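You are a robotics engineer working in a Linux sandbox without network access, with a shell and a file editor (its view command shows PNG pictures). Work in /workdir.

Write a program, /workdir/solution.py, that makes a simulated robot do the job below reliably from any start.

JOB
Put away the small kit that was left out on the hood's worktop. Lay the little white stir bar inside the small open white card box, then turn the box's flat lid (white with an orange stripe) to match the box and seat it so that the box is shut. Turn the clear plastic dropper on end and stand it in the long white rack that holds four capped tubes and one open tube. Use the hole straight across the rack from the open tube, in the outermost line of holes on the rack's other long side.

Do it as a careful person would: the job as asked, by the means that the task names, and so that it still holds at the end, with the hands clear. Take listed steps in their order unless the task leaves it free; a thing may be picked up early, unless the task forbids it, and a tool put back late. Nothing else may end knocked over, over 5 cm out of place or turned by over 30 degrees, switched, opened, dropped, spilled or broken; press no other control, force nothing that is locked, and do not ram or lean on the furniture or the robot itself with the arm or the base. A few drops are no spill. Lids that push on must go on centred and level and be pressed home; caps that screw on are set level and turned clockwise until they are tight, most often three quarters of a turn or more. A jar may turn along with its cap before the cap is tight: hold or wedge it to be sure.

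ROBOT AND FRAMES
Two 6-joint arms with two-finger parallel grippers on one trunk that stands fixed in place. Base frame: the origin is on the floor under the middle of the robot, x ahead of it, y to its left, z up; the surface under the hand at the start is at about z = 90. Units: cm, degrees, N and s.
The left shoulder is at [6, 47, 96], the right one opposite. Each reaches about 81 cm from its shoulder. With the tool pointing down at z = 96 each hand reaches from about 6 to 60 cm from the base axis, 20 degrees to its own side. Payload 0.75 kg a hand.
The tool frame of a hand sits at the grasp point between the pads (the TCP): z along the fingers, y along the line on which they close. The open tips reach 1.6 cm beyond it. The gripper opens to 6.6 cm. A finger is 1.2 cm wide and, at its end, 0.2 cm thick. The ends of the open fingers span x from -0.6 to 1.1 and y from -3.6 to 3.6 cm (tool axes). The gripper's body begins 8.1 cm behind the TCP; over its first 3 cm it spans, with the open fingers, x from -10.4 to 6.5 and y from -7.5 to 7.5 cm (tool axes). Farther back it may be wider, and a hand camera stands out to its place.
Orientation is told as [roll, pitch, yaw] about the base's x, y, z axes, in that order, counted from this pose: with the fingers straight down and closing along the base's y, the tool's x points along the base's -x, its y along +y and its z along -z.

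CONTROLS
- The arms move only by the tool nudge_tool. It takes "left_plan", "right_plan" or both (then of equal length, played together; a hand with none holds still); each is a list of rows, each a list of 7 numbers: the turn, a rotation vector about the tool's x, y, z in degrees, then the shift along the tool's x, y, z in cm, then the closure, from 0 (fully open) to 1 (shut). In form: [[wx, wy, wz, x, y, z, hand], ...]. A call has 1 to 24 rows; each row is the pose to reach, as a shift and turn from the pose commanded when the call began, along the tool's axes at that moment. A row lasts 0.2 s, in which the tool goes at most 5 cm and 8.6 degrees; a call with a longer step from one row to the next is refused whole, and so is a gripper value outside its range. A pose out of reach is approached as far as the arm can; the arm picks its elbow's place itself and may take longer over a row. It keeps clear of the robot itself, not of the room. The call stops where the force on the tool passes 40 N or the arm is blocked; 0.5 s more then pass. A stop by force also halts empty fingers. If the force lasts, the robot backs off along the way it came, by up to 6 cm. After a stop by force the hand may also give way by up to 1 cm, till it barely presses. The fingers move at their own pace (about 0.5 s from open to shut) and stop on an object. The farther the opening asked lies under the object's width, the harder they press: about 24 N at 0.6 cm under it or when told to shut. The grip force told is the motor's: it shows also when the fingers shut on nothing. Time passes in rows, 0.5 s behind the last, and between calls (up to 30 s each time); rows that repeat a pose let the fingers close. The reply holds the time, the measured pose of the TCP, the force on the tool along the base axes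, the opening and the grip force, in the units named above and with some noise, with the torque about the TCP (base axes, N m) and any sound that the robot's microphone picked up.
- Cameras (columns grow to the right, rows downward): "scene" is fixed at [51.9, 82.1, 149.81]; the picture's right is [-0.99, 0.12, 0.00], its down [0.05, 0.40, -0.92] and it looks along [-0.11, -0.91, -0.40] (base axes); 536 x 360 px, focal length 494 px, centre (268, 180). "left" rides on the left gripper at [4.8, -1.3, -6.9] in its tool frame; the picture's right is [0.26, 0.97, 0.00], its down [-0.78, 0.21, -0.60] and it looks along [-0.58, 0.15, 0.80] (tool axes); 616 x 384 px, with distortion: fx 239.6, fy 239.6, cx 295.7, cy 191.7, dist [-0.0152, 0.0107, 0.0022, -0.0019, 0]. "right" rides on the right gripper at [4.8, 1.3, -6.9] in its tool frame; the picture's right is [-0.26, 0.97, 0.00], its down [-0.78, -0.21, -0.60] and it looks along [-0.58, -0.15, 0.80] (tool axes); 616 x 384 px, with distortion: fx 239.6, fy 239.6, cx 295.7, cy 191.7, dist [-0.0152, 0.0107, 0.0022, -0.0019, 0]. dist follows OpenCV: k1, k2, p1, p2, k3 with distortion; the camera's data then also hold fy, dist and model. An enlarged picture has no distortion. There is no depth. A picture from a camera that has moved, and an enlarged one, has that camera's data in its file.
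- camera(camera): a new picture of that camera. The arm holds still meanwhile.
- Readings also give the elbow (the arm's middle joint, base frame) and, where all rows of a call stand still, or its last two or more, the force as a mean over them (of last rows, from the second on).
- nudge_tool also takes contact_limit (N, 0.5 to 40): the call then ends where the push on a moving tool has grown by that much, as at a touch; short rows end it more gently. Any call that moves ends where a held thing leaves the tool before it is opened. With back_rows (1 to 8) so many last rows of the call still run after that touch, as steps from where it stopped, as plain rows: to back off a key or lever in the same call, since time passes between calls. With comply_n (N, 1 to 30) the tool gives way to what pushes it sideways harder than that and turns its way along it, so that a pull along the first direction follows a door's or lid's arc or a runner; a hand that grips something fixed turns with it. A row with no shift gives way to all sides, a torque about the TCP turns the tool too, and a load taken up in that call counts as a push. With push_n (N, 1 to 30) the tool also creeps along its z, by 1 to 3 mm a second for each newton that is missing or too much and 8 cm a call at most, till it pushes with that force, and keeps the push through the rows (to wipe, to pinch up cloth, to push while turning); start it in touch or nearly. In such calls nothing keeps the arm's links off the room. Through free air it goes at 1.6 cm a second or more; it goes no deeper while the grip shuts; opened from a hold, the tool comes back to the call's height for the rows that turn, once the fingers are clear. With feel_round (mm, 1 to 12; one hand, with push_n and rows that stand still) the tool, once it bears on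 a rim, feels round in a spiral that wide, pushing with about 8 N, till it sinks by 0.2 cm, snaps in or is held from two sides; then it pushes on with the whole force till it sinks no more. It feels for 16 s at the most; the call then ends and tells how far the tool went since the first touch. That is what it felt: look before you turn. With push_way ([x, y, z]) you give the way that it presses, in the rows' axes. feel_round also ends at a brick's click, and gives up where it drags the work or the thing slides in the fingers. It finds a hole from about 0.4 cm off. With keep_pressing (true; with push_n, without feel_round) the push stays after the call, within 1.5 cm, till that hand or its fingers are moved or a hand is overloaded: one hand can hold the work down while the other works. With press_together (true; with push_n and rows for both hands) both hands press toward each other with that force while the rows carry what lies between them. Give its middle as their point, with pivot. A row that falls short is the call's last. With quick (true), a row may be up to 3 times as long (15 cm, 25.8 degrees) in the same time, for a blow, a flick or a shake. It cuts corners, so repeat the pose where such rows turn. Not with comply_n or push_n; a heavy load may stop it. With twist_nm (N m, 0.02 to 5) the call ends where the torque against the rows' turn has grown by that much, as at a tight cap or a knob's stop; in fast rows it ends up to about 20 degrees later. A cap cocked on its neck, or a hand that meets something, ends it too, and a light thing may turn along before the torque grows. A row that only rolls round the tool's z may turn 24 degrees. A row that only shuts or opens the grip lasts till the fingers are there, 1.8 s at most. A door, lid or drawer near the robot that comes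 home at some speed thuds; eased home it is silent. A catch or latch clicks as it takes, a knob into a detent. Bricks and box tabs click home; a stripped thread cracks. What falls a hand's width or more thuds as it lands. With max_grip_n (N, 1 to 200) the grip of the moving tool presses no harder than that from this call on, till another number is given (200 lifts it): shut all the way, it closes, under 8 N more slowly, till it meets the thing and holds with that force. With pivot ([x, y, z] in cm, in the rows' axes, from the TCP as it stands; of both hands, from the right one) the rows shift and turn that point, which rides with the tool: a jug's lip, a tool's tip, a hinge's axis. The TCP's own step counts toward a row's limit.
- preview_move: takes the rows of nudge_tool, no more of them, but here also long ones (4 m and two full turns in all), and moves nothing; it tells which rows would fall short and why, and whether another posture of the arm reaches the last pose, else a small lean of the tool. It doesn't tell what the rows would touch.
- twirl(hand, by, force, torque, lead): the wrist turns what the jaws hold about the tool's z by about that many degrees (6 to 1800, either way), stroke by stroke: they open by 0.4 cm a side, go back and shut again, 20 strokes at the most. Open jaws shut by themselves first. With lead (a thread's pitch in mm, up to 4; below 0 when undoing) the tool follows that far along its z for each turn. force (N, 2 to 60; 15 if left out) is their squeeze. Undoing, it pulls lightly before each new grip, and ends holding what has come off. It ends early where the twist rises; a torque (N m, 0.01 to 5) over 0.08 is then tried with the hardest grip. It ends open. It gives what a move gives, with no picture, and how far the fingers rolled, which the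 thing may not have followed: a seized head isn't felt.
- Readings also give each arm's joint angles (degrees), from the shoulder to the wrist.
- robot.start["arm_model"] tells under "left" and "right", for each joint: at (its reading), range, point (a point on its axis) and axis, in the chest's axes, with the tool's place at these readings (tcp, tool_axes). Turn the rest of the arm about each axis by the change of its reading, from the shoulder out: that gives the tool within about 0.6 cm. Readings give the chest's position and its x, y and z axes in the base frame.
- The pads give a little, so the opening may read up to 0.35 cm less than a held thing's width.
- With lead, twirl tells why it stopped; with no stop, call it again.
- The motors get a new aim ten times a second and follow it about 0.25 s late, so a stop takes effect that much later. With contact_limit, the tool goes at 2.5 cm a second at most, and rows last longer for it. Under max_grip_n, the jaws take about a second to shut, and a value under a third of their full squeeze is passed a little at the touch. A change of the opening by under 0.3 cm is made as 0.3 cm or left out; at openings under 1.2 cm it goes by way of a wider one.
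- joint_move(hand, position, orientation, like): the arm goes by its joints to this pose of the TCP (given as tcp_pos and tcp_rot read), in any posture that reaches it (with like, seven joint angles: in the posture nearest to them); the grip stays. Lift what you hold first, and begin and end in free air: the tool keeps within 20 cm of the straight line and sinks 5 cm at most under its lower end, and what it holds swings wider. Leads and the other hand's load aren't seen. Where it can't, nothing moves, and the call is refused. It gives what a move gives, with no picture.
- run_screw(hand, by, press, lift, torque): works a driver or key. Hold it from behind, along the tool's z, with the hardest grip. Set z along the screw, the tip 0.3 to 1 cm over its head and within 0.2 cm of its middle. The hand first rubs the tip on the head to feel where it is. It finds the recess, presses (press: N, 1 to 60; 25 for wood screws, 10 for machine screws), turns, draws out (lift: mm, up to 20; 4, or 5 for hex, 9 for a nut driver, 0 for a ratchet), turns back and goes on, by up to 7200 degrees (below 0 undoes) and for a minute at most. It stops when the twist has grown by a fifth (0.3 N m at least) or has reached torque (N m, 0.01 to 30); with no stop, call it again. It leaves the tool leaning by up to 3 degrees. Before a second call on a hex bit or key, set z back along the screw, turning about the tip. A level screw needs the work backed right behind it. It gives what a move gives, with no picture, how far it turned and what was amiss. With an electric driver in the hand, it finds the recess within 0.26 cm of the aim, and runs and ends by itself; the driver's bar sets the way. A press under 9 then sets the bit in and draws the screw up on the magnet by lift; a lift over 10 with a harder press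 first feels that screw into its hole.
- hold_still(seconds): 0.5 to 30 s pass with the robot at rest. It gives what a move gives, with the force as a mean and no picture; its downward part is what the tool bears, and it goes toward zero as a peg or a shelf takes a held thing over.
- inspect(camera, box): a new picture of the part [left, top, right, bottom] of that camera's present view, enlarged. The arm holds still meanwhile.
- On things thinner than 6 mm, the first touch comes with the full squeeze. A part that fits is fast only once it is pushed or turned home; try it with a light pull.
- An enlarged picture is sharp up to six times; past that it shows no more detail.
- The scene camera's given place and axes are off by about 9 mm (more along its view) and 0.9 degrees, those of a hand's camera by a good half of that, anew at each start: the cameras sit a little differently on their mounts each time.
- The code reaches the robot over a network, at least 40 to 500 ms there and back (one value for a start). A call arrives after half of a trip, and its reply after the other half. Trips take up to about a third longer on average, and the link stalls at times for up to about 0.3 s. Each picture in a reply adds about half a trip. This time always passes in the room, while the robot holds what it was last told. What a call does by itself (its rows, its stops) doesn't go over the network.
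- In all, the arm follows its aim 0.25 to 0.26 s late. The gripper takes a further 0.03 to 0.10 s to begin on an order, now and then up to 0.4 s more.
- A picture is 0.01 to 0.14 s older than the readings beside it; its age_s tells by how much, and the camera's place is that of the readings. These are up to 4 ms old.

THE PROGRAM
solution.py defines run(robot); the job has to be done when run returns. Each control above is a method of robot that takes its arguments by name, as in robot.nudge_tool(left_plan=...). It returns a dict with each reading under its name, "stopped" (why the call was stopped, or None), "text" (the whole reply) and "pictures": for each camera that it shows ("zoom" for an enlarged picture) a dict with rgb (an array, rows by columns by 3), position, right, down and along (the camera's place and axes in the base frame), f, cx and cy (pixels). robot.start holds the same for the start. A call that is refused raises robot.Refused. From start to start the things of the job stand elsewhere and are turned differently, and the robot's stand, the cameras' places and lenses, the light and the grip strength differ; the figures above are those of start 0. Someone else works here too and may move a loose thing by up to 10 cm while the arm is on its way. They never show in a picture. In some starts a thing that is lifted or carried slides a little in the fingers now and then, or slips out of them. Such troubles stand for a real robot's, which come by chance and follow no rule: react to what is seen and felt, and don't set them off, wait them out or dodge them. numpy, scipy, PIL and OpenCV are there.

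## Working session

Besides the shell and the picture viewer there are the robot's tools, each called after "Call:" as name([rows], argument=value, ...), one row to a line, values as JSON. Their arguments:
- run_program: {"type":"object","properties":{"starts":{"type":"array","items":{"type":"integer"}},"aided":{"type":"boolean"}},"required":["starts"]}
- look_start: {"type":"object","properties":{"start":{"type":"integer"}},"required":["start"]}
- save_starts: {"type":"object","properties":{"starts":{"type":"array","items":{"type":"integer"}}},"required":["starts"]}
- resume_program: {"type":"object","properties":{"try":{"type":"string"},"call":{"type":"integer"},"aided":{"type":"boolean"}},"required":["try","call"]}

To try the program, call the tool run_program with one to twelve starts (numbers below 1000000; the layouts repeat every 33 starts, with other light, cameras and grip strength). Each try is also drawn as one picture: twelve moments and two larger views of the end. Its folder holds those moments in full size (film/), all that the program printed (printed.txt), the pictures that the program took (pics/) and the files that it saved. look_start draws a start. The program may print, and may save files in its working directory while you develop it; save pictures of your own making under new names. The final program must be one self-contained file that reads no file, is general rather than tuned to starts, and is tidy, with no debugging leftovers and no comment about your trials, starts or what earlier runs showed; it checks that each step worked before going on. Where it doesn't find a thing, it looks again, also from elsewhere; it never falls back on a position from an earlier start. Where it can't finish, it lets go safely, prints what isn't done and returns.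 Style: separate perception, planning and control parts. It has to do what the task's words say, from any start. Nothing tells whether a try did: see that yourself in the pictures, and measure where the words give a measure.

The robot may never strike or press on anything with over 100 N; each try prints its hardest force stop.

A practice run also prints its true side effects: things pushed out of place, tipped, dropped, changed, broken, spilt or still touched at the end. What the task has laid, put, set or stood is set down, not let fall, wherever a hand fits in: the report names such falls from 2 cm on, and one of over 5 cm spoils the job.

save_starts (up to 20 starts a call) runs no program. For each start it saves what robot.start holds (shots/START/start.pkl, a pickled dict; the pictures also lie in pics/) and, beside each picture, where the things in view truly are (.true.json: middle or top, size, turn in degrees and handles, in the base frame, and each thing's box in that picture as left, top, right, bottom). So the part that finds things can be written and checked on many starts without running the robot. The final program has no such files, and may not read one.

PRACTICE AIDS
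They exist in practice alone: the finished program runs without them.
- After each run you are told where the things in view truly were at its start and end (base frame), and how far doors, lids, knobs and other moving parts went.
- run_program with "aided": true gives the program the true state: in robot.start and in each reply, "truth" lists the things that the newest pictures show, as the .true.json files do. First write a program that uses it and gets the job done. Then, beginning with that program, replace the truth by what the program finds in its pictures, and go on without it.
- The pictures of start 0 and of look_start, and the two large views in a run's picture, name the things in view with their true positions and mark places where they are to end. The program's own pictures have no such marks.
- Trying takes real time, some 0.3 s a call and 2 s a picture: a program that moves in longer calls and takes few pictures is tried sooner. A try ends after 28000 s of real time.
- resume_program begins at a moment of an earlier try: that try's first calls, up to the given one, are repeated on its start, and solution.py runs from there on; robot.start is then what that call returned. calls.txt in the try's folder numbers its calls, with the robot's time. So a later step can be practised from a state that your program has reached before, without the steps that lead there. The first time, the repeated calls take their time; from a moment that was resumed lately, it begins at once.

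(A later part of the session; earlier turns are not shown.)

```bash
cd /workdir && cat src/p7_job.py
```

```text
# ----------------------------------------------------------------------------------------------
# The job: looking, picking, placing and checking
# ----------------------------------------------------------------------------------------------

class Load(NamedTuple):
    """A thing in the fingers: its pose in the tool's frame, and the opening that it keeps."""
    shape: Shape
    pose: np.ndarray
    width: float

    def too_deep(self):
        """Whether the fingertips stand out so far under the lid that they would land on the box's rim."""
        tips = np.r_[finger(self.width, -1), finger(self.width, 1)]
        return self.shape is LID and apply(inverse(self.pose), tips)[:, 2].min() < -0.45


class Job:
    PATIENCE = 14

    def __init__(self, robot):
        self.pictures = {name: Picture(data) for name, data in robot.start["pictures"].items()}
        self.arms = {side: Arm(robot, self.first_estimate(robot.start, side)) for side in ("left", "right")}
        self.robot, self.looks, self.box_moves = robot, [], []
        self.misses = self.setbacks = 0
        self.arm = self.cameras = self.world = self.planner = self.load = None

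    def first_estimate(self, start, side):
        picture = self.pictures[side]
        estimate = Estimate(Kinematics(start, side), inverse(read_pose(start, side)) @ picture.told,
                            self.pictures["scene"].told)
        estimate.fingers = trace_fingers(picture, estimate.mount(), FULL_OPENING, search=True)
        estimate.solve()
        return estimate

    def find_hood(self):
        """Find the hood in the first pictures, or else with the arms drawn back out of the way."""
        hood = Hood.find(list(self.pictures.values()), 3.0)
        for fold in (HALF_FOLDED, FOLDED):
            if hood is None:
                for arm in self.arms.values():
                    arm.follow([[arm.joints[0], *fold, arm.joints[5]]])
                cameras = [Cameras(self.robot, arm.estimate) for arm in self.arms.values()]
                hood = Hood.find([cameras[0].scene()] + [camera.hand() for camera in cameras], 3.0)
        if hood is None:
            raise Missing("the hood's hotplate was not found")
        return hood

    def prepare(self):
        """Choose the arm that is nearer to the work, and fold the other one away."""
        for arm in self.arms.values():
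            arm.synchronise()
        hood = self.find_hood()
        idle, busy = ("right", "left") if hood.area()[:, 1].mean() > 25 else ("left", "right")
        self.arm, self.world = self.arms[idle], World(self.arms[idle].estimate, hood)
        self.fold()
        self.arm, self.world = self.arms[busy], World(self.arms[busy].estimate, hood)
        self.cameras = Cameras(self.robot, self.arm.estimate)
        self.planner = Planner(self.arm.kinematics, self.world)

    def survey(self):
        """Find all the things, and look at them closely enough to learn the arm's errors."""
        self.find(*self.world.missing)
        for shape in (RACK, RACK, DROPPER, LID, BOX):
            self.study(shape)

    # Moving

    def space(self, empty_opening=None):
        kinematics, solids = self.arm.kinematics, self.world.solids()
        if self.load is None:
            return Space(kinematics, solids, empty_opening or self.arm.opening)
        return Space(kinematics, solids, self.arm.opening, apply(self.load.pose, self.load.shape.cloud()))

    def travel(self, posture):
        space, here = self.space(), self.arm.joints
        low = space.low_route(here, posture) if self.load else None
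        way = space.route(here, posture) if low is None else low
        if way is None:
            raise Trouble("no free way was found")
        print("travel", "low" if low is not None else len(way))
        self.arm.follow(way[1:], pace=1.8 if self.load else 2.5, corners=low is None)

    def go(self, tool):
        self.travel(self.arm.kinematics.solve(tool))

    def fold(self):
        waist, *_, roll = self.arm.joints
        self.travel(np.array([waist, *FOLDED, np.clip(roll, -90, 90)]))

    # Looking

    def lens(self):
        """The hand camera as it sits on the tool."""
        lens = copy.copy(self.pictures[self.arm.side])
        lens.pose, lens.free = self.arm.estimate.mount(), np.ones_like(lens.free)
        return lens

    def unloaded(self, picture):
        """The picture without the part that shows the load."""
        if self.load is None:
            return picture
        return picture.without([solid.cloud(1.2) for solid in
                                self.load.shape.solids(self.arm.tool @ self.load.pose)])

    def observe(self, shape):
        """Update the world from where the hand is, and tell whether the thing was seen."""
        picture = self.cameras.hand()
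        seen = self.world.follow(self.unloaded(picture))
        if shape in self.world.stays:
            enlarged = self.cameras.closer(picture, apply(self.world.pose(shape), shape.corners()))
            seen += self.world.follow(self.unloaded(enlarged), [shape]) if enlarged else []
        return shape in seen

    def face(self, points, distance):
        """Bring the hand camera to a fresh view of the points."""
        posture = plan_look(self.space(FULL_OPENING), self.lens(), points, self.arm.joints, distance,
                            self.looks[-6:])
        self.looks.append(posture)
        self.travel(posture)
        if self.load is None:
            self.arm.grip(FULL_OPENING)

    def study(self, shape):
        self.find(shape)
        self.face(apply(self.world.pose(shape), shape.corners()), 20.0 if shape is RACK else 17.0)
        return self.observe(shape)

    def scan(self, patches, distance):
        """Look at these patches of the worktop, and take up missing things that show there."""
        world, pictures = self.world, []
        for points in patches:
            self.face(points, distance)
            picture = self.cameras.hand()
            enlarged = picture.glared(points) and self.cameras.closer(picture, points)
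            pictures.append(self.unloaded(enlarged or picture))
            world.follow(pictures[-1])
        world.search(pictures, [LID, RACK, BOX])
        if world.hood.doubt:
            world.hood = Hood.find([world.estimate.aim(p) for p in pictures], 0.0, world.hood.pose) or world.hood
        world.search(pictures)

    def find(self, *needed):
        """Look for missing things near their last places, then all over, until the needed are found."""
        world = self.world
        for shape in list(world.missing):
            if shape in world.last_seen and shape in world.missing:
                around = apply(world.last_seen.pop(shape), grid([-6, 0, 6], [-6, 0, 6], [0]))
                self.scan([around, around], 20.0)
        for _ in range(3):
            if set(needed) & set(world.missing):
                self.scan(world.hood.patches(with_rack=RACK in world.missing), 24.0)
        for shape in set(needed) & set(world.missing):
            raise Missing(f"the {shape.name} was not found")

    def confirm(self, shape):
        """See the thing from here or from a better place, or else count it as missing."""
        world = self.world
        for look in (self.observe, self.study):
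            if shape in world.missing or look(shape):
                return
        if shape in world.stays:
            world.lose(shape, world.pose(shape))

    def box_is_filled(self):
        for _ in range(2):
            if self.study(BOX):
                box, picture = self.world.pose(BOX), self.cameras.hand()
                if BOX.holds_bar(self.cameras.closer(picture, apply(box, BOX.corners())) or picture, box):
                    return True
        return False

    def dropper_in_rack(self):
        """The dropper's pose in its hole, as seen from both sides, or None."""
        world, pictures = self.world, []
        self.find(RACK)
        mouth = world.hole(RACK.size[2])
        world.extras = [Solid(pose(None, mouth), (0, 0, 10.5), (0.5, 5.0), 0.5)]
        self.arm.grip(FULL_OPENING)
        for side in (-1, 1):
            self.travel(plan_profile(self.space(), mouth, side, self.arm.joints))
            pictures.append(self.cameras.hand())
        return DROPPER.standing(pictures, mouth, RACK.size[2] - RACK.FLOOR)

    def watch_load(self, just_lifted=False):
        """Check that the load is still held, and measure how it sits in the fingers."""
        shape, held, width = self.load
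        if self.arm.opening < 0.5 * width:
            raise Trouble(f"the {shape.name} has left the fingers")
        if shape is LID or (shape is DROPPER and just_lifted):
            picture = self.cameras.hand()
            picture.pose = self.arm.estimate.mount()
            measure = trace_held_lid if shape is LID else trace_held_dropper
            self.load = Load(shape, measure(picture, held), width)

    # Picking and placing

    def near_to_pick(self, shape, place):
        """Bring the fingers over the thing, with a last look at it, and return the grip to use."""
        arm, world = self.arm, self.world
        for _ in range(5):
            self.find(shape, place.host)
            lying, (_, grip) = world.pose(shape), self.planner.transfer(shape, place, arm.joints)
            if grip is None or world.askew(shape):
                raise Trouble(f"no grip takes the {shape.name} to its place")
            back = -APPROACH * downward(lying @ grip)
            arm.grip(FULL_OPENING if shape in (LID, BOX) else 4.0)
            self.travel(plan_hover(self.space(), self.lens(), apply(lying, shape.corners()),
                                   shifted(lying @ grip, back), arm.tool))
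            self.confirm(shape)
            if world.still(shape, lying):
                arm.grip(GRASPS[shape].opening)
                self.go(shifted(world.pose(shape) @ grip, back))
                self.observe(shape)
                if world.still(shape, lying):
                    return grip
        raise Trouble(f"the {shape.name} could not be seen from close by")

    def pick(self, shape, place):
        """Take the thing with a grip that suits its place; tell whether it lay on the box."""
        self.misses += 1
        arm, world, grasp, grip = self.arm, self.world, GRASPS[shape], self.near_to_pick(shape, place)
        lying, aboard = world.pose(shape), world.aboard(shape)
        goal, way = lying @ grip, downward(lying @ grip)
        for height in (1.8, 0.7) if grasp.on_worktop else (1.8, 0.0):
            self.lower(shifted(goal, -height * way), TIPS)
        height = arm.touch(goal, way, lowest=0.1 if aboard else -1.0) if grasp.on_worktop else 0.0
        print("touch", height, arm.miss(goal))
        if height > 0.6:
            raise Trouble(f"the fingers met something above the {shape.name}")
        if aboard:
            arm.relax()
        self.pinch(shape, shifted(lying, 0.0 if aboard else height * UP), grip)
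        arm.line(shifted(goal, -(1.2 if aboard else grasp.lift) * way), learn=False)
        self.watch_load(just_lifted=True)
        return aboard

    def pinch(self, shape, lying, grip):
        """Shut the fingers on the thing, and make sure that they have it."""
        arm, world, grasp = self.arm, self.world, GRASPS[shape]
        world.handled.add(shape)
        arm.grip(0.0, grasp.force)
        print("width", arm.opening)
        if arm.opening > grasp.widths[1]:
            arm.relax()
            arm.grip(0.0)
            print("Width again", arm.opening)
        if not grasp.widths[0] < arm.opening < grasp.widths[1]:
            arm.grip(grasp.opening)
            world.lose(shape, lying)
            raise Trouble(f"the fingers missed the {shape.name}")
        self.load = Load(shape, centred(inverse(arm.tool) @ lying, apply(grip, TIPS)), arm.opening)
        self.misses = 0
        world.remove(shape)

    def right_dropper(self, leaning, place):
        """Take the dropper by its stem where it leans in its hole, and turn it upright."""
        arm, world = self.arm, self.world
        around, world.extras = world.extras, []
        found, world.extras = self.planner.regrip(leaning, arm.joints), around
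        if found is None:
            raise Trouble("no grip rights the leaning dropper")
        leaning, grip = found
        arm.grip(3.0)
        self.go(shifted(leaning @ grip, place.retreat(leaning @ grip)))
        arm.settle(leaning @ grip)
        self.pinch(DROPPER, leaning, grip)
        world.extras = []
        arm.line(shifted(self.aim_load(place, arm.tool), 1.2 * UP), pace=0.3, learn=False)

    def lower(self, goal, point):
        """Go down to a tool pose through what should be free air."""
        self.arm.line(goal, learn=False)
        if self.arm.miss(goal, point)[2] < -0.7:
            raise Trouble("the hand was held up on its way down")
        self.arm.settle(goal, point=point)

    def aim_load(self, place, keep=None):
        _, goal = self.planner.placing(self.load.shape, place, inverse(self.load.pose), self.arm.joints, keep)
        if goal is None:
            raise Trouble(f"the {self.load.shape.name} cannot be brought to its place as it is held")
        return goal

    def near_to_place(self, place):
        """Carry the load over its place, with a last look at both, and return the tool's goal."""
        world, host = self.world, place.host
        if host is None:
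            self.go(shifted(self.aim_load(place), place.rise * UP))
            self.watch_load()
            return self.aim_load(place, self.arm.tool)
        for _ in range(5):
            self.find(host)
            standing, goal = world.pose(host), self.aim_load(place)
            self.travel(plan_hover(self.space(), self.lens(), place.landmarks(world),
                                   shifted(goal, place.rise * UP), self.arm.tool))
            self.watch_load()
            self.confirm(host)
            if world.still(host, standing):
                goal = self.aim_load(place, goal)
                self.go(shifted(goal, place.rise * UP))
                self.watch_load()
                self.observe(host)
                if world.still(host, standing):
                    return self.aim_load(place, goal)
        raise Trouble(f"the {host.name} keeps moving")

    def set_down(self, place, there=False):
        """Carry the load to its place, unless it is there, and lower it; the pose at which it bears."""
        arm = self.arm
        goal = self.aim_load(place, arm.tool) if there else self.near_to_place(place)
        point = apply(self.load.pose, self.load.shape.lead)
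        for height in place.steps:
            self.lower(shifted(goal, height * UP), point)
        print("above", arm.miss(goal, point))
        if place.sidestep(self.world).any():
            goal = shifted(goal, place.sidestep(self.world))
            arm.line(shifted(goal, place.steps[-1] * UP), pace=0.2, learn=False)
        height = arm.touch(goal, -UP, point) if place.bears else 0.0
        print("touch", height, arm.miss(goal, point))
        return shifted(goal, height * UP)

    def let_go(self, place, seated):
        """Open the fingers gently and back off."""
        arm, (shape, held, width) = self.arm, self.load
        for opening in (width + 0.4, width + place.release):
            arm.grip(opening)
        self.load, resting = None, place.resting(self.world, seated @ held)
        if resting is not None:
            self.world.put(shape, resting)
        arm.line(shifted(arm.tool, place.retreat(arm.tool)), learn=False)

    def put(self, place):
        seated = self.set_down(place)
        if place.bears:
            self.arm.relax()
        self.let_go(place, seated)

    def press_home(self, seated):
        """Press the lid down on the box; it snaps as it takes hold."""
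        arm = self.arm
        arm.line(shifted(seated, -1.4 * UP), pace=0.3, learn=False)
        print("pressed", arm.miss(seated, self.load.pose[:3, 3]), arm.snapped)
        arm.relax()
        if not arm.snapped:
            raise Trouble("the lid has not snapped home")

    def lay_down(self):
        """Put the load on a free part of the worktop close by."""
        shape, here = self.load.shape, levelled(self.arm.tool @ self.load.pose)
        spots, costs = self.planner.free_spots(shape)
        if self.planner.gap(shape, here) > 0.3:
            spots, costs = np.r_[spots, [here]], np.r_[costs, 0.0]
        self.put(OnTable(shape, spots, costs + abs(difference(spots, here)) @ [0.2, 0.2, 0, 0, 0, 0.02]))

    def recover(self):
        """Get back into free air after a trouble, and keep a load only if it is worth another try."""
        arm, load = self.arm, self.load
        if load and load.shape is LID and arm.snapped:
            return
        if load and arm.opening < 0.5 * load.width:
            self.world.lose(load.shape, arm.tool @ load.pose)
            self.load = load = None
        arm.rise(7.0 if load and load.shape is DROPPER else 2.5)
        self.setbacks = self.setbacks + 1 if load else 0
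        if load:
            self.watch_load()
            if load.shape in (BOX, DROPPER) or self.load.too_deep() or self.setbacks > 2:
                self.lay_down()

    # The three steps

    def make_room(self, steps):
        """Shift the box a little if it lies too awkwardly for the steps to come."""
        world = self.world
        self.find(BOX, *(shape for shape, _ in steps))
        if world.askew(LID) or world.aboard(LID):
            return
        before = world.pose(BOX)
        home = displaced(before, -sum(self.box_moves, np.zeros(6)))
        place = self.planner.box_shift(home, steps, self.arm.joints) if len(self.box_moves) < 3 else None
        if place:
            self.box_moves.append(np.zeros(6))
            self.pick(BOX, place)
            self.put(place)
            self.study(BOX)
            self.box_moves[-1] = difference(world.pose(BOX), before)

    def free_lid(self):
        """Draw the lid to a better spot if it leans on something or is hard to get at."""
        arm, world = self.arm, self.world
        awkward = (world.askew(LID) or self.misses > 1
                   or self.planner.transfer(LID, OnBox(), arm.joints)[0] > 12 or FORCE_DRAG())
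        drag = self.planner.lid_drag(arm.joints) if awkward else None
        if drag is not None:
            print("Drag", drag[1][:3, 3] - drag[0][:3, 3])
            (start, end), lying, self.misses = drag, world.pose(LID), 0
            arm.grip(0.0, GRASPS[LID].force)
            self.go(shifted(start, APPROACH * UP))
            world.handled.add(LID)
            world.lose(LID, shifted(lying, (end - start)[:3, 3] / 2))
            self.lower(shifted(start, 0.8 * UP), TIPS)
            print("touch", arm.touch(start, -UP))
            arm.wipe(start, end, 0.5 + tilt(lying) / 80)
            print("wiped", arm.miss(end))
            arm.rise(APPROACH)

    def lay_bar(self):
        world = self.world
        if self.load is None:
            if BAR in world.handled and BAR in world.missing and self.box_is_filled():
                return world.remove(BAR)
            self.make_room([(BAR, InBox()), (LID, OnBox())])
            self.pick(BAR, InBox())
        self.put(InBox())
        if not self.box_is_filled():
            world.lose(BAR, self.arm.tool)
            raise Trouble("the stir bar is not in the box")

    def seat_lid(self):
        arm, world, place, there = self.arm, self.world, OnBox(), False
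        if self.load is None and not arm.snapped:
            self.find(LID, BOX)
            if not world.aboard(LID):
                self.free_lid()
            self.make_room([(LID, place)])
            there = self.pick(LID, place)
            if self.load.too_deep():
                raise Trouble("the lid sits too deep in the fingers")
        if not arm.snapped:
            self.press_home(self.set_down(place, there))
        if self.load:
            self.let_go(place, arm.tool)
        world.remove(BOX)

    def stand_dropper(self):
        world, place = self.world, InRack()
        if self.load is None:
            if DROPPER in world.handled and DROPPER in world.missing and self.dropper_stands():
                return world.remove(DROPPER)
            self.find(DROPPER, RACK)
            world.extras = []
            cost, _ = self.planner.transfer(DROPPER, place, self.arm.joints)
            stopover = self.planner.stopover(DROPPER, place, self.arm.joints) if cost > 4 else None
            if stopover and self.planner.transfer(DROPPER, stopover, self.arm.joints)[0] + 1 < cost:
                self.pick(DROPPER, stopover)
                self.put(stopover)
            self.pick(DROPPER, place)
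        self.let_go(place, self.set_down(place))
        self.arm.grip(FULL_OPENING)
        if not self.dropper_stands():
            world.lose(DROPPER, self.arm.tool)
            raise Trouble("the dropper does not stand in its hole")

    def withdraw(self):
        """Put down what is still held, and take the arm out of the way."""
        if self.load:
            self.lay_down()
        self.fold()

    def attempt(self, step):
        """Do a step, and try again after a trouble as long as there is patience left."""
        patience = self.PATIENCE
        while True:
            try:
                if patience < self.PATIENCE and self.arm:
                    self.recover()
                return step()
            except Trouble as trouble:
                patience -= self.PATIENCE / 2 if isinstance(trouble, Missing) else 1
                if patience <= 0:
                    raise
                print(f"Trying again: {trouble}.")


def run(robot):
    job = Job(robot)
    steps = [("laying the stir bar in the box", job.lay_bar),
             ("shutting the box with its lid", job.seat_lid),
             ("standing the dropper in the rack", job.stand_dropper)]
    try:
        job.attempt(job.prepare)
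        job.attempt(job.survey)
        while steps:
            job.attempt(steps[0][1])
            del steps[0]
    except Trouble as trouble:
        print(f"Giving up, as {trouble}. Not done: {', '.join(name for name, _ in steps)}.")
    try:
        if job.arm:
            job.attempt(job.withdraw)
    except Trouble as trouble:
        print(f"The arm could not be taken out of the way, as {trouble}.")
```

```bash
cd /workdir && cat src/p4_world.py; cat dev/exp_drop.py; cat /tmp/t.py
```

```text
# ----------------------------------------------------------------------------------------------
# Perception 3: one estimate of the arm's errors, the cameras' mounts and the things' places
# ----------------------------------------------------------------------------------------------

class View:
    """One standstill of the arm, with its joints as read; none for the fixed scene camera."""

    def __init__(self, joints=None):
        self.joints, self.wobble = joints, np.zeros(6)


class Stay:
    """One stay of a thing in one place."""

    def __init__(self, shape, T):
        self.shape, self.pose, self.first, self.confirmed = shape, T, T, False


class Sighting(NamedTuple):
    view: View
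    stay: Stay
    marks: Marks


def by_camera(slope, thing, camera):
    """Turn a derivative by the thing's twist into one by the camera's twist."""
    lever = np.radians(np.cross(thing[:3, 3] - camera[:3, 3], slope[:, :3]))
    return -np.c_[slope[:, :3], slope[:, 3:] + lever]


class Estimate:
    """Fits the joints' offsets and sag, both cameras' errors and all stays to all sightings."""
    OFFSET, SAG, MOUNT, SCENE = np.s_[0:6], np.s_[6:12], np.s_[12:18], np.s_[18:24]
    SPREAD = np.array([1.2, 1.2, 1.5, 2.5, 2.5, 3.0] + [0.01, 0.04, 0.1, 0.3, 0.5, 0.01]
                      + [0.5] * 6 + [0.7] * 3 + [0.6] * 3)
    WOBBLE = np.array([0.025] * 3 + [0.06] * 3)
    ROAM = np.array([3.0, 3.0, 10.0])

    def __init__(self, kinematics, hand_camera, scene_camera):
        self.kinematics, self.told_mount, self.told_scene = kinematics, hand_camera, scene_camera
        self.errors = np.zeros(len(self.SPREAD))
        self.scene = View()
        self.fingers = Marks.join([])
        self.sightings = []

    def true_joints(self, read, errors=None):
        errors = self.errors if errors is None else errors
        return read + errors[self.OFFSET] + errors[self.SAG] * self.kinematics.gravity(read)

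    def read_joints(self, true):
        read = true - self.errors[self.OFFSET]
        return read + true - self.true_joints(read)

    def mount(self, errors=None):
        return displaced(self.told_mount, (self.errors if errors is None else errors)[self.MOUNT])

    def cameras(self, views, errors=None):
        errors = self.errors if errors is None else errors
        joints = np.array([np.zeros(6) if v.joints is None else v.joints for v in views])
        poses = self.kinematics.forward(self.true_joints(joints, errors)) @ self.mount(errors)
        poses[[v.joints is None for v in views]] = displaced(self.told_scene, errors[self.SCENE])
        return displaced(poses, [v.wobble for v in views])

    def aim(self, picture):
        picture.pose = self.cameras([picture.view])[0]
        return picture

    def solve(self, softness=(30.0, 8.0, 3.0, 2.0, 2.0)):
        views = list(dict.fromkeys([self.scene] + [s.view for s in self.sightings]))
        stays = list(dict.fromkeys(s.stay for s in self.sightings))
        count = len(self.errors)
        spread = np.r_[self.SPREAD, np.tile(self.WOBBLE, len(views)), np.tile(self.ROAM, len(stays))]
        at = {v: count + 6 * i + np.arange(6) for i, v in enumerate(views)}
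        at.update({s: count + 6 * len(views) + 3 * i + np.arange(3) for i, s in enumerate(stays)})
        level = [0, 1, 5]
        for soft in softness:
            cameras, mount = self.cameras(views), self.mount()
            chain = np.stack([difference(self.cameras(views, self.errors + 1e-3 * e), cameras)
                              for e in np.eye(count)], -1) / 1e-3
            misfit, slope = self.fingers.residuals(mount, np.eye(4))
            terms = [(np.arange(count)[self.MOUNT], by_camera(slope, np.eye(4), mount), misfit)]
            for view, stay, marks in self.sightings:
                i = views.index(view)
                misfit, slope = marks.residuals(cameras[i], stay.pose)
                own = by_camera(slope, stay.pose, cameras[i])
                terms.append((np.r_[:count, at[view], at[stay]],
                              np.c_[own @ chain[i], own, slope[:, level]], misfit))
            state = np.concatenate([self.errors] + [v.wobble for v in views]
                                   + [difference(s.pose, s.first)[level] for s in stays])
            normal, gradient = np.diag(spread ** -2), state / spread ** 2
            for index, slope, misfit in terms:
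                weighted = slope.T / (1 + (misfit / soft) ** 2)
                normal[np.ix_(index, index)] += weighted @ slope
                gradient[index] += weighted @ misfit
            step = -np.linalg.solve(normal, gradient)
            self.errors = self.errors + step[:count]
            for view in views:
                view.wobble = view.wobble + step[at[view]]
            for stay in stays:
                stay.pose = displaced(stay.pose, step[at[stay]] @ np.eye(6)[level])


class World:
    """Where the things are, as far as the pictures have shown."""
    LEVEL = np.array([1.0, 1.0, 0.0, 0.0, 0.0, 6.0])

    def __init__(self, estimate, hood):
        self.estimate, self.hood = estimate, hood
        self.stays = {}
        self.missing = [LID, BOX, RACK, DROPPER, BAR]
        self.last_seen, self.refuted, self.extras, self.handled = {}, [], [], set()

    def pose(self, shape):
        if shape not in self.stays:
            raise Trouble(f"the {shape.name} is not where it was")
        return self.stays[shape].pose

    def put(self, shape, T):
        self.remove(shape)
        self.stays[shape] = Stay(shape, T)

    def remove(self, shape):
        self.stays.pop(shape, None)
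        self.missing = [other for other in self.missing if other is not shape]

    def lose(self, shape, near):
        self.remove(shape)
        self.missing.append(shape)
        self.last_seen[shape] = levelled(near)

    def still(self, shape, T):
        """Whether the thing is known to be about in pose T."""
        return shape in self.stays and np.linalg.norm(
            apply(self.pose(shape), shape.corners()) - apply(T, shape.corners()), axis=1).max() < 1.2

    def aboard(self, shape):
        """Whether the thing lies on top of the box."""
        return shape in self.stays and self.pose(shape)[2, 3] > TABLE + BOX.size[2] - 0.01

    def askew(self, shape):
        """Whether the thing leans on something."""
        return shape in self.stays and tilt(self.pose(shape)) > 0.01

    def lid_astray(self):
        """Whether the lid may lie anywhere and anyhow, and so may be hiding other things."""
        return LID in self.handled and LID in self.missing

    def things(self, *but):
        return [solid for shape, stay in self.stays.items() if shape not in but
                for solid in shape.solids(stay.pose)]

    def solids(self, *but):
        """All that the arm has to keep clear of, save the given things."""
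        solids = self.hood.solids() + self.things(*but) + self.extras
        if RACK in self.missing:
            solids.append(self.hood.blanket(26.0, 11.0))
        elif BOX in self.missing:
            solids.append(self.hood.blanket(15.0, 3.0))
        return solids

    def unhidden(self, picture, shape):
        """The picture without the parts that show other things."""
        others = self.hood.fixtures()
        for other, stay in self.stays.items():
            under = stay.pose[2, 3] < self.stays.get(shape, stay).pose[2, 3] - 1
            if other is not shape and not under:
                others += other.solids(stay.pose)
        return self.estimate.aim(picture).without([solid.cloud() for solid in others])

    def slack(self, view):
        """How far from its expected place a thing may appear, for want of calibration."""
        views = {s.view for s in self.estimate.sightings}
        if view.joints is None:
            return 1.2 if view in views else 5.0
        return np.interp(len(views), [1, 2, 5], [5.0, 3.5, 1.2])

    def follow(self, picture, shapes=None, trusted=True):
        """Look for known things where they were, and return those that are seen.

        A trusted picture with a good view of a thing's place also tells that it has moved or gone.
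        """
        fresh, movable, slack = [], [], self.slack(picture.view)
        trusted = trusted and not self.lid_astray()
        for shape in [s for s in shapes or self.stays if s in self.stays]:
            if self.askew(shape) or (shape is BOX and self.aboard(LID)):
                continue
            stay, clear = self.stays[shape], self.unhidden(picture, shape)
            shown = share_shown(clear, shape, stay.pose)
            if shown < 0.3:
                continue
            match = spot_near(clear, shape, stay.pose, slack)
            telling = trusted and unit(clear.eye - apply(stay.pose, shape.size[2] * UP))[2] > shape.steep
            if match.score > shape.sure and match.seen > (0.3 if slack < 2 else 0.6):
                freedom = [0.4, 0.4, 0.1 * slack, 0.6 * slack, 0.6 * slack, 3]
                (marks,), T = trace([clear], shape, match.pose, freedom, (0.35, 0.2, 0.15))
                fresh += [Sighting(picture.view, stay, marks)] if len(marks.sigma) >= 4 else []
                if telling and match.seen > 0.65:
                    movable.append(stay)
                    stay.confirmed = True
            elif (telling and shown > 0.65 and match.score * match.seen < 0.8 * shape.sure * shown
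                  and not clear.glared(apply(stay.pose, shape.surroundings()))):
                self.lose(shape, stay.pose)
                self.refuted += [] if stay.confirmed else [(shape, stay.pose[:2, 3])]
        return [s.stay.shape for s in self.absorb(picture, fresh, movable)] if fresh else []

    def absorb(self, picture, fresh, movable):
        """Add sightings to the estimate. One that stands apart starts a new stay, or is left out."""
        old, kept = self.estimate.sightings, []
        self.estimate.sightings = old + fresh
        self.estimate.solve()
        self.estimate.aim(picture)
        for view, stay, marks in fresh:
            own, corners = fit_pose([(marks, picture.pose)], stay.pose, self.LEVEL), stay.shape.corners()
            apart = np.linalg.norm(apply(own, corners) - apply(stay.pose, corners), axis=1).max()
            if apart < 0.15 + 3.0 / picture.scale(own[:3, 3]):
                kept.append(Sighting(view, stay, marks))
            elif stay in movable:
                self.put(stay.shape, own)
                kept.append(Sighting(view, self.stays[stay.shape], marks))
        self.estimate.sightings = old + kept
        self.estimate.solve((3.0, 2.0, 2.0))
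        self.estimate.aim(picture)
        return kept

    def candidate(self, clear, shape):
        """The likeliest place of a missing thing in one picture."""
        area = self.hood.area() + [[-4, -3], [10 if shape is RACK else 4, 8]]
        solids = self.hood.fixtures()[:1] + self.things(shape)
        wrong = [place for other, place in self.refuted if other is shape]

        def handicap(xy):
            points = np.dstack([xy, np.full(xy.shape[:2], TABLE + 0.1)])
            taken = np.min([solid.distance(points) + solid.margin for solid in solids], axis=0) < 0.3
            return taken + sum(0.25 * (np.linalg.norm(xy - place, axis=2) < 2.5) for place in wrong)

        return spot(clear, shape, area, np.arange(0, shape.period, shape.yaw_step),
                    handicap=handicap, step=0.18).pose

    def search_fallen_lid(self, pictures):
        """Take up the lid if it shows: flat on the worktop, flat on the box, or leaning."""
        pictures, seeds = [self.estimate.aim(picture) for picture in pictures], []
        area, yaws = self.hood.area() + [[-9, -4], [10, 10]], np.arange(0, 360, 10)
        for picture in pictures:
            for lift in (0.0, 1.4, BOX.size[2]):
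                match = spot(picture, LID, area, yaws, lift, step=0.25)
                if match.score * match.seen > 0.25:
                    seeds += [match.pose, match.pose @ pose(turn(2, 180), 2 * LID.STRIPE_AT * Y)]
        best, merit = None, LID.sure
        for seed in seeds:
            showing = [picture for picture in pictures if share_shown(picture, LID, seed) > 0.6]
            if showing:
                T = tumbled(showing, LID, seed)
                score = np.mean([scores(picture, LID, T[None]) for picture in showing])
                best, merit = (T, score) if score > merit else (best, merit)
        if best is not None:
            print("fallen", merit, best[:3, 3], tilt(best))
            lifts = [lift for lift in (0.0, BOX.size[2])
                     if abs(apply(best, LID.corners()[::2])[:, 2] - TABLE - lift).max() < 0.5]
            self.put(LID, levelled(best, lifts[0]) if lifts else best)

    def search(self, pictures, shapes=None):
        """Take up those missing things on which the pictures agree."""
        for shape in [s for s in shapes or self.missing if s in self.missing]:
            if shape is LID and self.lid_astray():
                self.search_fallen_lid(pictures)
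                continue
            clears, best = [self.unhidden(picture, shape) for picture in pictures], (0.05, None)
            for T in [self.candidate(clear, shape) for clear in clears]:
                matches = [spot_near(c, shape, T, self.slack(c.view), 6.0) for c in clears]
                votes = [m.seen ** 2 * (m.score - shape.sure) for m in matches]
                if sum(votes) > best[0] and max(m.seen for m in matches) > 0.6:
                    best = (sum(votes), matches[np.argmax(votes)].pose, np.argsort(votes)[::-1])
            if best[1] is not None:
                self.put(shape, best[1])
                for i in best[2]:
                    self.follow(pictures[i], [shape], trusted=False)

    def hole(self, height=RACK.FLOOR):
        """The middle of the hole straight across the rack from the open tube."""
        return apply(self.pose(RACK), RACK.hole(RACK.OPEN_TUBE, 0, height))
# ---- experiment: repeated placing of the dropper with several inclines
def _truth_line():
    T=_L.truth; d=T['dropper']; h=T['sample rack front hole']
    return f"tilt {d['tilt']} yaw {d['yaw']} c {(np.array(d['centre'])-h['top']).round(1)} rack {T['sample rack']['centre']}"
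def _run(robot):
    job=Job(robot); job.attempt(job.prepare); job.attempt(job.survey); place=InRack()
    def first():
        world=job.world
        if job.load is None:
            job.find(DROPPER,RACK)
            cost, _ = job.planner.transfer(DROPPER, place, job.arm.joints)
            stopover = job.planner.stopover(DROPPER, place, job.arm.joints) if cost > 4 else None
            if stopover and job.planner.transfer(DROPPER, stopover, job.arm.joints)[0] + 1 < cost:
                job.pick(DROPPER, stopover); job.put(stopover)
            job.pick(DROPPER, place)
    InRack.INCLINE=_INC[0]; job.attempt(first)
    there=False
    for inc,nxt in zip(_INC,_INC[1:]+[None]):
        seated=job.set_down(place,there); a=_truth_line(); job.let_go(place,seated); job.arm.grip(FULL_OPENING)
        T=job.dropper_in_rack(); _note(job,0,0)
        print('EXP',inc,a,'->',_truth_line(),'seen',None if T is None else np.degrees(np.arccos(-(T@DROPPER.axis)[2,0])))
        if T is None or nxt is None: break
        InRack.INCLINE=nxt
        job.right_dropper(T,place); there=True
        print('regripped',_truth_line())
from aimed import *
for run in ['028_start27','028_start21','028_start19','028_start34','028_start32','019_start17']:
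    R=Run(run); n=R.N[-1]; R.est.errors=n['errors']
    w=World(R.est,Hood(n['hood'],0.0)); w.missing=[]
    w.put(RACK,n['stays']['rack']); w.put(LID,n['stays']['lid']); mouth=w.hole(5.2)
    w.extras = [Solid(pose(None, mouth), (0, 0, 10.5), (0.5, 5.0), 0.5)]
    near=R.kin.solve(n['tool']); out=[]
    for side in (-1,1):
        q=plan_profile(Space(R.kin,w.solids()),mouth,side,near); T=R.kin.forward(q)
        eye=(T@R.est.mount())[:3,3]
        out.append(f"yaw {heading(T[:,2]):.0f} dip {np.degrees(np.arcsin(-T[2,2])):.0f} xz {T[2,0]:.1f} eye {(eye-mouth).round(1)} az {heading(mouth-eye):.0f} q {q.round(0)}")
    print(run,f"was yaw {heading(n['tool'][:,2]):.0f} xz {n['tool'][2,0]:.1f}",*out,sep='\n  ')
```

```bash
cd /workdir && cat src/p6_control.py; grep -n "class Dropper" -A75 src/p3_shapes.py
```

```text
# ----------------------------------------------------------------------------------------------
# Control: making a soft arm with friction go where it is meant to
# ----------------------------------------------------------------------------------------------

def read_pose(reading, side):
    rotation = Rotation.from_euler("xyz", reading[side + "_tcp_rot"], degrees=True).as_matrix()
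    return pose(rotation @ DOWN, reading[side + "_tcp_pos"])


class Friction:
    """Learns how far each joint's command must lead it: a middle, plus or minus a dead band."""

    def __init__(self, kinematics):
        self.kinematics = kinematics
        self.state = np.array([0, -0.9, 0.2, 0, -0.2, 0] + [0.15, 1.1, 0.45, 0.3, 0.35, 0.25])
        self.doubt = np.diag(np.array([0.2, 0.5, 0.4, 0.3, 0.3, 0.3]
                                      + [0.1, 0.4, 0.2, 0.15, 0.15, 0.15]) ** 2)

    def lead(self, ways):
        return self.state[:6] + ways * self.state[6:]

    def learn(self, command, before, after, ways):
        moved = after - before
        self.doubt[:6, :6] += np.diag((0.04 + 0.004 * np.minimum(abs(moved), 40)) ** 2)
        surprise = command - after - self.lead(ways)
        told = (ways != 0) & ((moved * ways > 0.3) | (surprise * ways > 0))
        here = self.kinematics.forward(after)
        slope = difference(self.kinematics.forward(after + 0.01 * np.eye(6)), here).T / 0.01
        jitter = np.linalg.pinv(slope) * [0.07, 0.07, 0.07, 0.1, 0.1, 0.1]
        noise = (jitter @ jitter.T + 0.01 * np.eye(6))[np.ix_(told, told)]
        model = np.c_[np.eye(6), np.diag(ways)][told]
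        gain = self.doubt @ model.T @ np.linalg.inv(model @ self.doubt @ model.T + noise)
        self.state = self.state + gain @ np.clip(surprise[told], -1.5, 1.5)
        self.doubt = self.doubt - gain @ model @ self.doubt


class Arm:
    """One arm, moved in true joint angles and true poses as far as the estimate knows them."""

    def __init__(self, robot, estimate):
        self.robot, self.estimate, self.kinematics = robot, estimate, estimate.kinematics
        self.side = self.kinematics.side
        self.friction = Friction(self.kinematics)
        self.reading = robot.start
        self.closure, self.snapped = 0.0, False
        self.command = read_pose(self.reading, self.side)

    @property
    def read(self):
        told = self.kinematics.joints(self.reading)
        solved = self.kinematics.solve(read_pose(self.reading, self.side), flip=told[4] < 0)
        return solved if (abs(solved - told) < 1.5).all() else told

    @property
    def joints(self):
        return self.estimate.true_joints(self.read)

    @property
    def tool(self):
        return self.kinematics.forward(self.joints)

    @property
    def opening(self):
        return self.reading[self.side + "_width"]

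    def call(self, control, **arguments):
        """Use one of the robot's controls; Trouble if it is refused or stops short."""
        try:
            self.reading = getattr(self.robot, control)(**arguments)
        except self.robot.Refused as refusal:
            raise Trouble(f"a move was refused ({refusal})") from refusal
        self.snapped |= "snap" in str(self.reading.get("heard"))
        if self.reading["stopped"] or "out of reach" in self.reading["text"]:
            self.command = self.kinematics.forward(self.read + self.friction.lead(0))
            raise Trouble(f"a move was cut short ({self.reading['stopped'] or 'out of reach'})")

    def synchronise(self):
        """Command the pose that holds the arm where it is, so that the command is known."""
        self.command = self.kinematics.forward(self.read + self.friction.lead(0))
        angles = Rotation.from_matrix(self.command[:3, :3] @ DOWN).as_euler("xyz", degrees=True)
        self.call("joint_move", hand=self.side, position=self.command[:3, 3].tolist(),
                  orientation=angles.tolist(), like=list(self.reading[self.side + "_joint angles"]))

    def send(self, poses, **options):
        """Play commanded tool poses as rows."""
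        for first in range(0, len(poses), 24):
            part = poses[first:first + 24]
            steps = difference(inverse(self.command) @ part, np.eye(4))
            rows = np.c_[steps[:, 3:], steps[:, :3], np.full(len(part), self.closure)].tolist()
            self.call("nudge_tool", **{self.side + "_plan": rows}, **options)
            self.command = part[-1]

    def follow(self, way, pace=2.5, learn=True, corners=True):
        """Go through these postures, about `pace` cm to a row, leading each joint's friction."""
        before = last = self.read
        ways, postures = np.zeros(6), []
        for goal in self.estimate.read_joints(np.asarray(way)):
            step = difference(*self.kinematics.forward([goal, last]))
            length = max(np.linalg.norm(step[:3]), 0.4 * np.linalg.norm(step[3:]),
                         0.5 * abs(goal - last) @ SWING)
            ways = np.where(abs(goal - last) > 0.08, np.sign(goal - last), 0.0)
            postures += postures[-1:] if corners else []
            postures += list(np.linspace(last, goal, 2 + int(length / pace))[1:]
                             + self.friction.lead(ways))
            last = goal
        poses = [self.command]
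        for goal in self.kinematics.forward(postures + postures[-1:]):
            step = difference(goal, poses[-1])
            count = 1 + int(max(np.linalg.norm(step[:3]) / 4.5, np.linalg.norm(step[3:]) / 8))
            poses += list(displaced(poses[-1], np.arange(1, count + 1)[:, None] / count * step))
        self.send(np.array(poses[1:]))
        if learn:
            self.friction.learn(postures[-1], before, self.read, ways)

    def line(self, goal, pace=0.8, learn=True):
        """Go straight to a tool pose."""
        step = difference(goal, self.tool)
        count = 1 + int(max(np.linalg.norm(step[:3]) / 2.5, np.linalg.norm(step[3:]) / 6))
        way = self.kinematics.solve(
            displaced(self.tool, np.arange(1, count + 1)[:, None] / count * step))
        if not np.isfinite(way).all() or abs(way[0] - self.joints).max() > 45:
            raise Trouble("a straight move is out of reach")
        self.follow(way, pace, learn, corners=False)

    def wipe(self, start, end, depth):
        """Slide from one tool pose to another, pressing down as if to go `depth` deeper."""
        step = difference(end, start)
        way = displaced(start, np.linspace(0, step, 2 + int(np.linalg.norm(step[:3]) / 2)))
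        self.follow(self.kinematics.solve(shifted(way, -depth * UP)), 0.5, learn=False, corners=False)

    def miss(self, goal, point=TIPS):
        """How far a point of the tool is from its place in the goal pose, and the turn left."""
        return np.r_[apply(goal, point) - apply(self.tool, point), difference(goal, self.tool)[3:]]

    def settle(self, goal, within=0.08, point=TIPS, tries=5):
        """Go to a pose and correct until the point is there, above all sideways."""
        for _ in range(tries):
            self.line(goal)
            miss = self.miss(goal, point)
            if np.linalg.norm(miss[:3] * [1, 1, 0.3]) < within and np.linalg.norm(miss[3:]) < 1.0:
                return

    def touch(self, goal, way, point=TIPS, lowest=-1.0):
        """Creep along `way` until something bears or the `lowest` height over the goal; the height."""
        height = np.inf
        for depth in np.arange(-0.25, 1.0, 0.25):
            self.line(shifted(goal, depth * way), pace=0.4, learn=False)
            before, height = height, -self.miss(goal, point)[2]
            if height < lowest or (depth > 0 and before - height < 0.08):
                break
        return height

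    def rise(self, height):
        """Go straight up, or as near to that as the arm reaches, and take up a known command there."""
        for way in (UP, unit(UP - self.tool[:3, 2]), -self.tool[:3, 2]):
            if np.isfinite(self.kinematics.solve(shifted(self.tool, 1.3 * height * way))).all():
                self.line(shifted(self.tool, height * way), learn=False)
                break
        self.synchronise()

    def relax(self):
        """Stop pressing, without moving."""
        self.line(self.tool, learn=False)

    def grip(self, opening, force=None):
        """Move the fingers and wait for them."""
        closure = float(np.clip(1 - opening / FULL_OPENING, 0, 1))
        if closure or self.closure:
            self.closure = closure
            self.send(np.repeat(self.command[None], 5, axis=0), **({"max_grip_n": force} if force else {}))


class Cameras:
    """The pictures of one arm's hand camera and of the scene camera."""

    def __init__(self, robot, estimate):
        self.robot, self.estimate, self.side = robot, estimate, estimate.kinematics.side

    def hand(self):
        picture = Picture(self.robot.camera(camera=self.side)["pictures"][self.side])
        picture.view = View(self.estimate.kinematics.solve(picture.told @ inverse(self.estimate.told_mount)))
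        return self.estimate.aim(picture)

    def scene(self):
        picture = Picture(self.robot.camera(camera="scene")["pictures"]["scene"])
        picture.view = self.estimate.scene
        return self.estimate.aim(picture)

    def closer(self, picture, points, pad=14):
        """An enlarged picture of the part that shows these points; None if that gains little.

        It gets its own exposure, so it also helps against glare.
        """
        pixels, size = picture.project(points), np.array([picture.width, picture.height])
        low, high = np.clip([pixels.min(0) - pad, pixels.max(0) + pad], 0, size)
        half = size / 2 * max(1 / 6, *((high - low) / size))
        if half[0] > size[0] * (0.45 if picture.glared(points) else 0.33) or (high <= low).any():
            return None
        middle = np.clip((low + high) / 2, half, size - half)
        reply = self.robot.inspect(camera="scene" if picture.view.joints is None else self.side,
                                   box=[int(v) for v in np.r_[middle - half, middle + half]])
        enlarged = Picture(reply["pictures"]["zoom"])
        enlarged.view = picture.view
        return self.estimate.aim(enlarged)
204:class Dropper(Rod):
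205-    """Its tip lies toward +x."""
206-    name, size, period, channel = "dropper", (15.5, 1.3, 1.3), 360.0, "pale"
207-    axis, yaw_step, play = pose(turn(1, 1.7), 0.53 * UP), 2.5, 3.5
208-    stretches = [(-6.6, -4.2, 0.64), (-2.6, 0.0, 0.35), (0.0, 1.8, 0.32), (1.8, 3.6, 0.28),
209-                 (3.6, 5.4, 0.23), (5.4, 7.2, 0.18)]
210-    ends, TIP = [(-7.1, 0.6), (7.55, 0.15)], 7.7
211-    lead = apply(axis, TIP * X)
212-    probes = [Probe("pale", 0.55, row((start, s * inner), (end, s * inner), 6),
213-                    row((start, s * outer), (end, s * outer), 6), 10)
214-              for start, end, inner, outer in [(-7.0, -5.6, 0.4, 1.2), (-5.4, -4.0, 0.4, 1.2),
215-                                               (-2.8, -0.2, 0.1, 0.8), (0.0, 2.6, 0.1, 0.8),
216-                                               (2.8, 4.8, 0.0, 0.65), (5.0, 7.0, 0.0, 0.55)]
217-              for s in (-1, 1)]
218-    probes += [Probe("pale", 0.55, row((-7.1, -0.3), (-7.1, 0.3)), row((-8.4, -0.3), (-8.4, 0.3)), 10),
219-               Probe("pale", 0.55, row((6.4, 0), (7.2, 0)), row((8.1, 0), (8.9, 0)), 6),
220-               Probe("pale", 0.55, grid([-4.6, -4.2], [-0.5, 0.5]), grid([-2.6, -2.2], [-0.6, 0.6]), 6)]
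221-
222-    def solids(self, T):
223-        return [block(T, (-7.75, -3.2), (-0.65, 0.65), (0, 1.4), margin=0.2),
224-                block(T, (-3.2, 7.75), (-0.4, 0.4), (0, 1.0), margin=0.2)]
225-
226-    def standing(self, pictures, mouth, depth):
227-        """Its pose, however it leans, in a hole that is seen from the side; None if it is not there."""
228-        options = grid([-0.5, 0, 0.5], [-0.5, 0, 0.5], [0], row(-0.54, 0.54, 37), row(-0.54, 0.54, 37), [1])
229-        through, up = np.hsplit(options[np.hypot(*options[:, 3:5].T) < 0.56], 2)
230-        tips, up = mouth + through - depth * up, unit(up)
231-        stations = np.r_[row(7.3, 10.3), row(12.0, 14.4)]
232-        offsets = np.where(stations[:, None] < 11, [-0.65, -0.15, 0.15, 0.65], [-0.9, -0.4, 0.4, 0.9])
233-        axis, votes = tips[:, None] + stations[:, None] * up[:, None], 0.0
234-        for picture in pictures:
235-            points = axis[:, :, None] + offsets[..., None] * unit(np.cross(up, picture.eye - tips))[:, None, None]
236-            excess = ridge(picture.sample(picture.channel("lime"), picture.project(points)), picture.shows(points))
237-            votes = votes + np.mean(excess / (abs(excess) + 6), axis=1) / len(pictures)
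238-        best = np.argsort(votes)[-5:]
239-        tip, down = tips[best].mean(0), -unit(up[best].mean(0))
240-        across = unit(np.cross(down, X))
241-        T = pose(np.stack([down, across, np.cross(down, across)], 1), tip - self.TIP * down) @ inverse(self.axis)
242-        print("standing", votes.max(), (tip - depth * down / -down[2] - mouth)[:2], np.degrees(-down[:2]))
243-        return T if votes.max() > 0.25 else None
244-
245-
246-class Rack(Shape):
247-    """Four lines of twelve holes. The five tubes stand side by side in the line toward +y."""
248-    name, size, period, yaw_step, sure, steep = "rack", (23.6, 8.3, 5.2), 360.0, 4.0, 0.55, 0.5
249-    PITCH, FLOOR = 1.9, 0.5
250-    OPEN_TUBE, CAPS = 6, {7: "red", 8: "blue", 9: "blue", 10: "red"}
251-
252-    def __init__(self):
253-        self.probes, self.wires = [], []
254-        for column, colour in self.CAPS.items():
255-            cap = self.hole(column, 3)[:2]
256-            for first in (0, 180):
257-                inner = cap + ring(0.55, first, first + 135, 4)
258-                if colour == "red":
259-                    probe = Probe(colour, 9.9, inner, cap + ring(1.6, first + 20, first + 160, 4), 10, 30, 4)
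260-                else:
261-                    probe = Probe(colour, 9.9, inner, np.array([self.hole(c, 3)[:2] for c in (7, 10)]), 60)
262-                self.probes.append(probe)
263-        top = self.size[2] - 0.05
264-        for column in np.arange(2.5, 10):
265-            self.wires.append(Edge(self.hole(column, -0.4, top), self.hole(column, 2.4, top), X,
266-                                   slack=0.05, ridge=0.3))
267-        for line, first in grid([-0.5, 0.5, 1.5, 2.5], [2.5, 6.0]):
268-            self.wires.append(Edge(self.hole(first, line, top), self.hole(first + 3.5, line, top), Y,
269-                                   slack=0.07, ridge=0.3))
270-        for wire in self.wires[::2] + self.wires[9::2]:
271-            line, beside = row(wire.start, wire.end, 5)[:, :2], 0.45 * wire.outward[:2]
272-            self.probes.append(Probe("bright", top, line, np.r_[line - beside, line + beside], 20))
273-
274-    def hole(self, column, line, height=0.0):
275-        return np.array([(column - 5.5) * self.PITCH, (line - 1.5) * self.PITCH, height])
276-
277-    def edges(self, eye):
278-        return self.wires
279-
```

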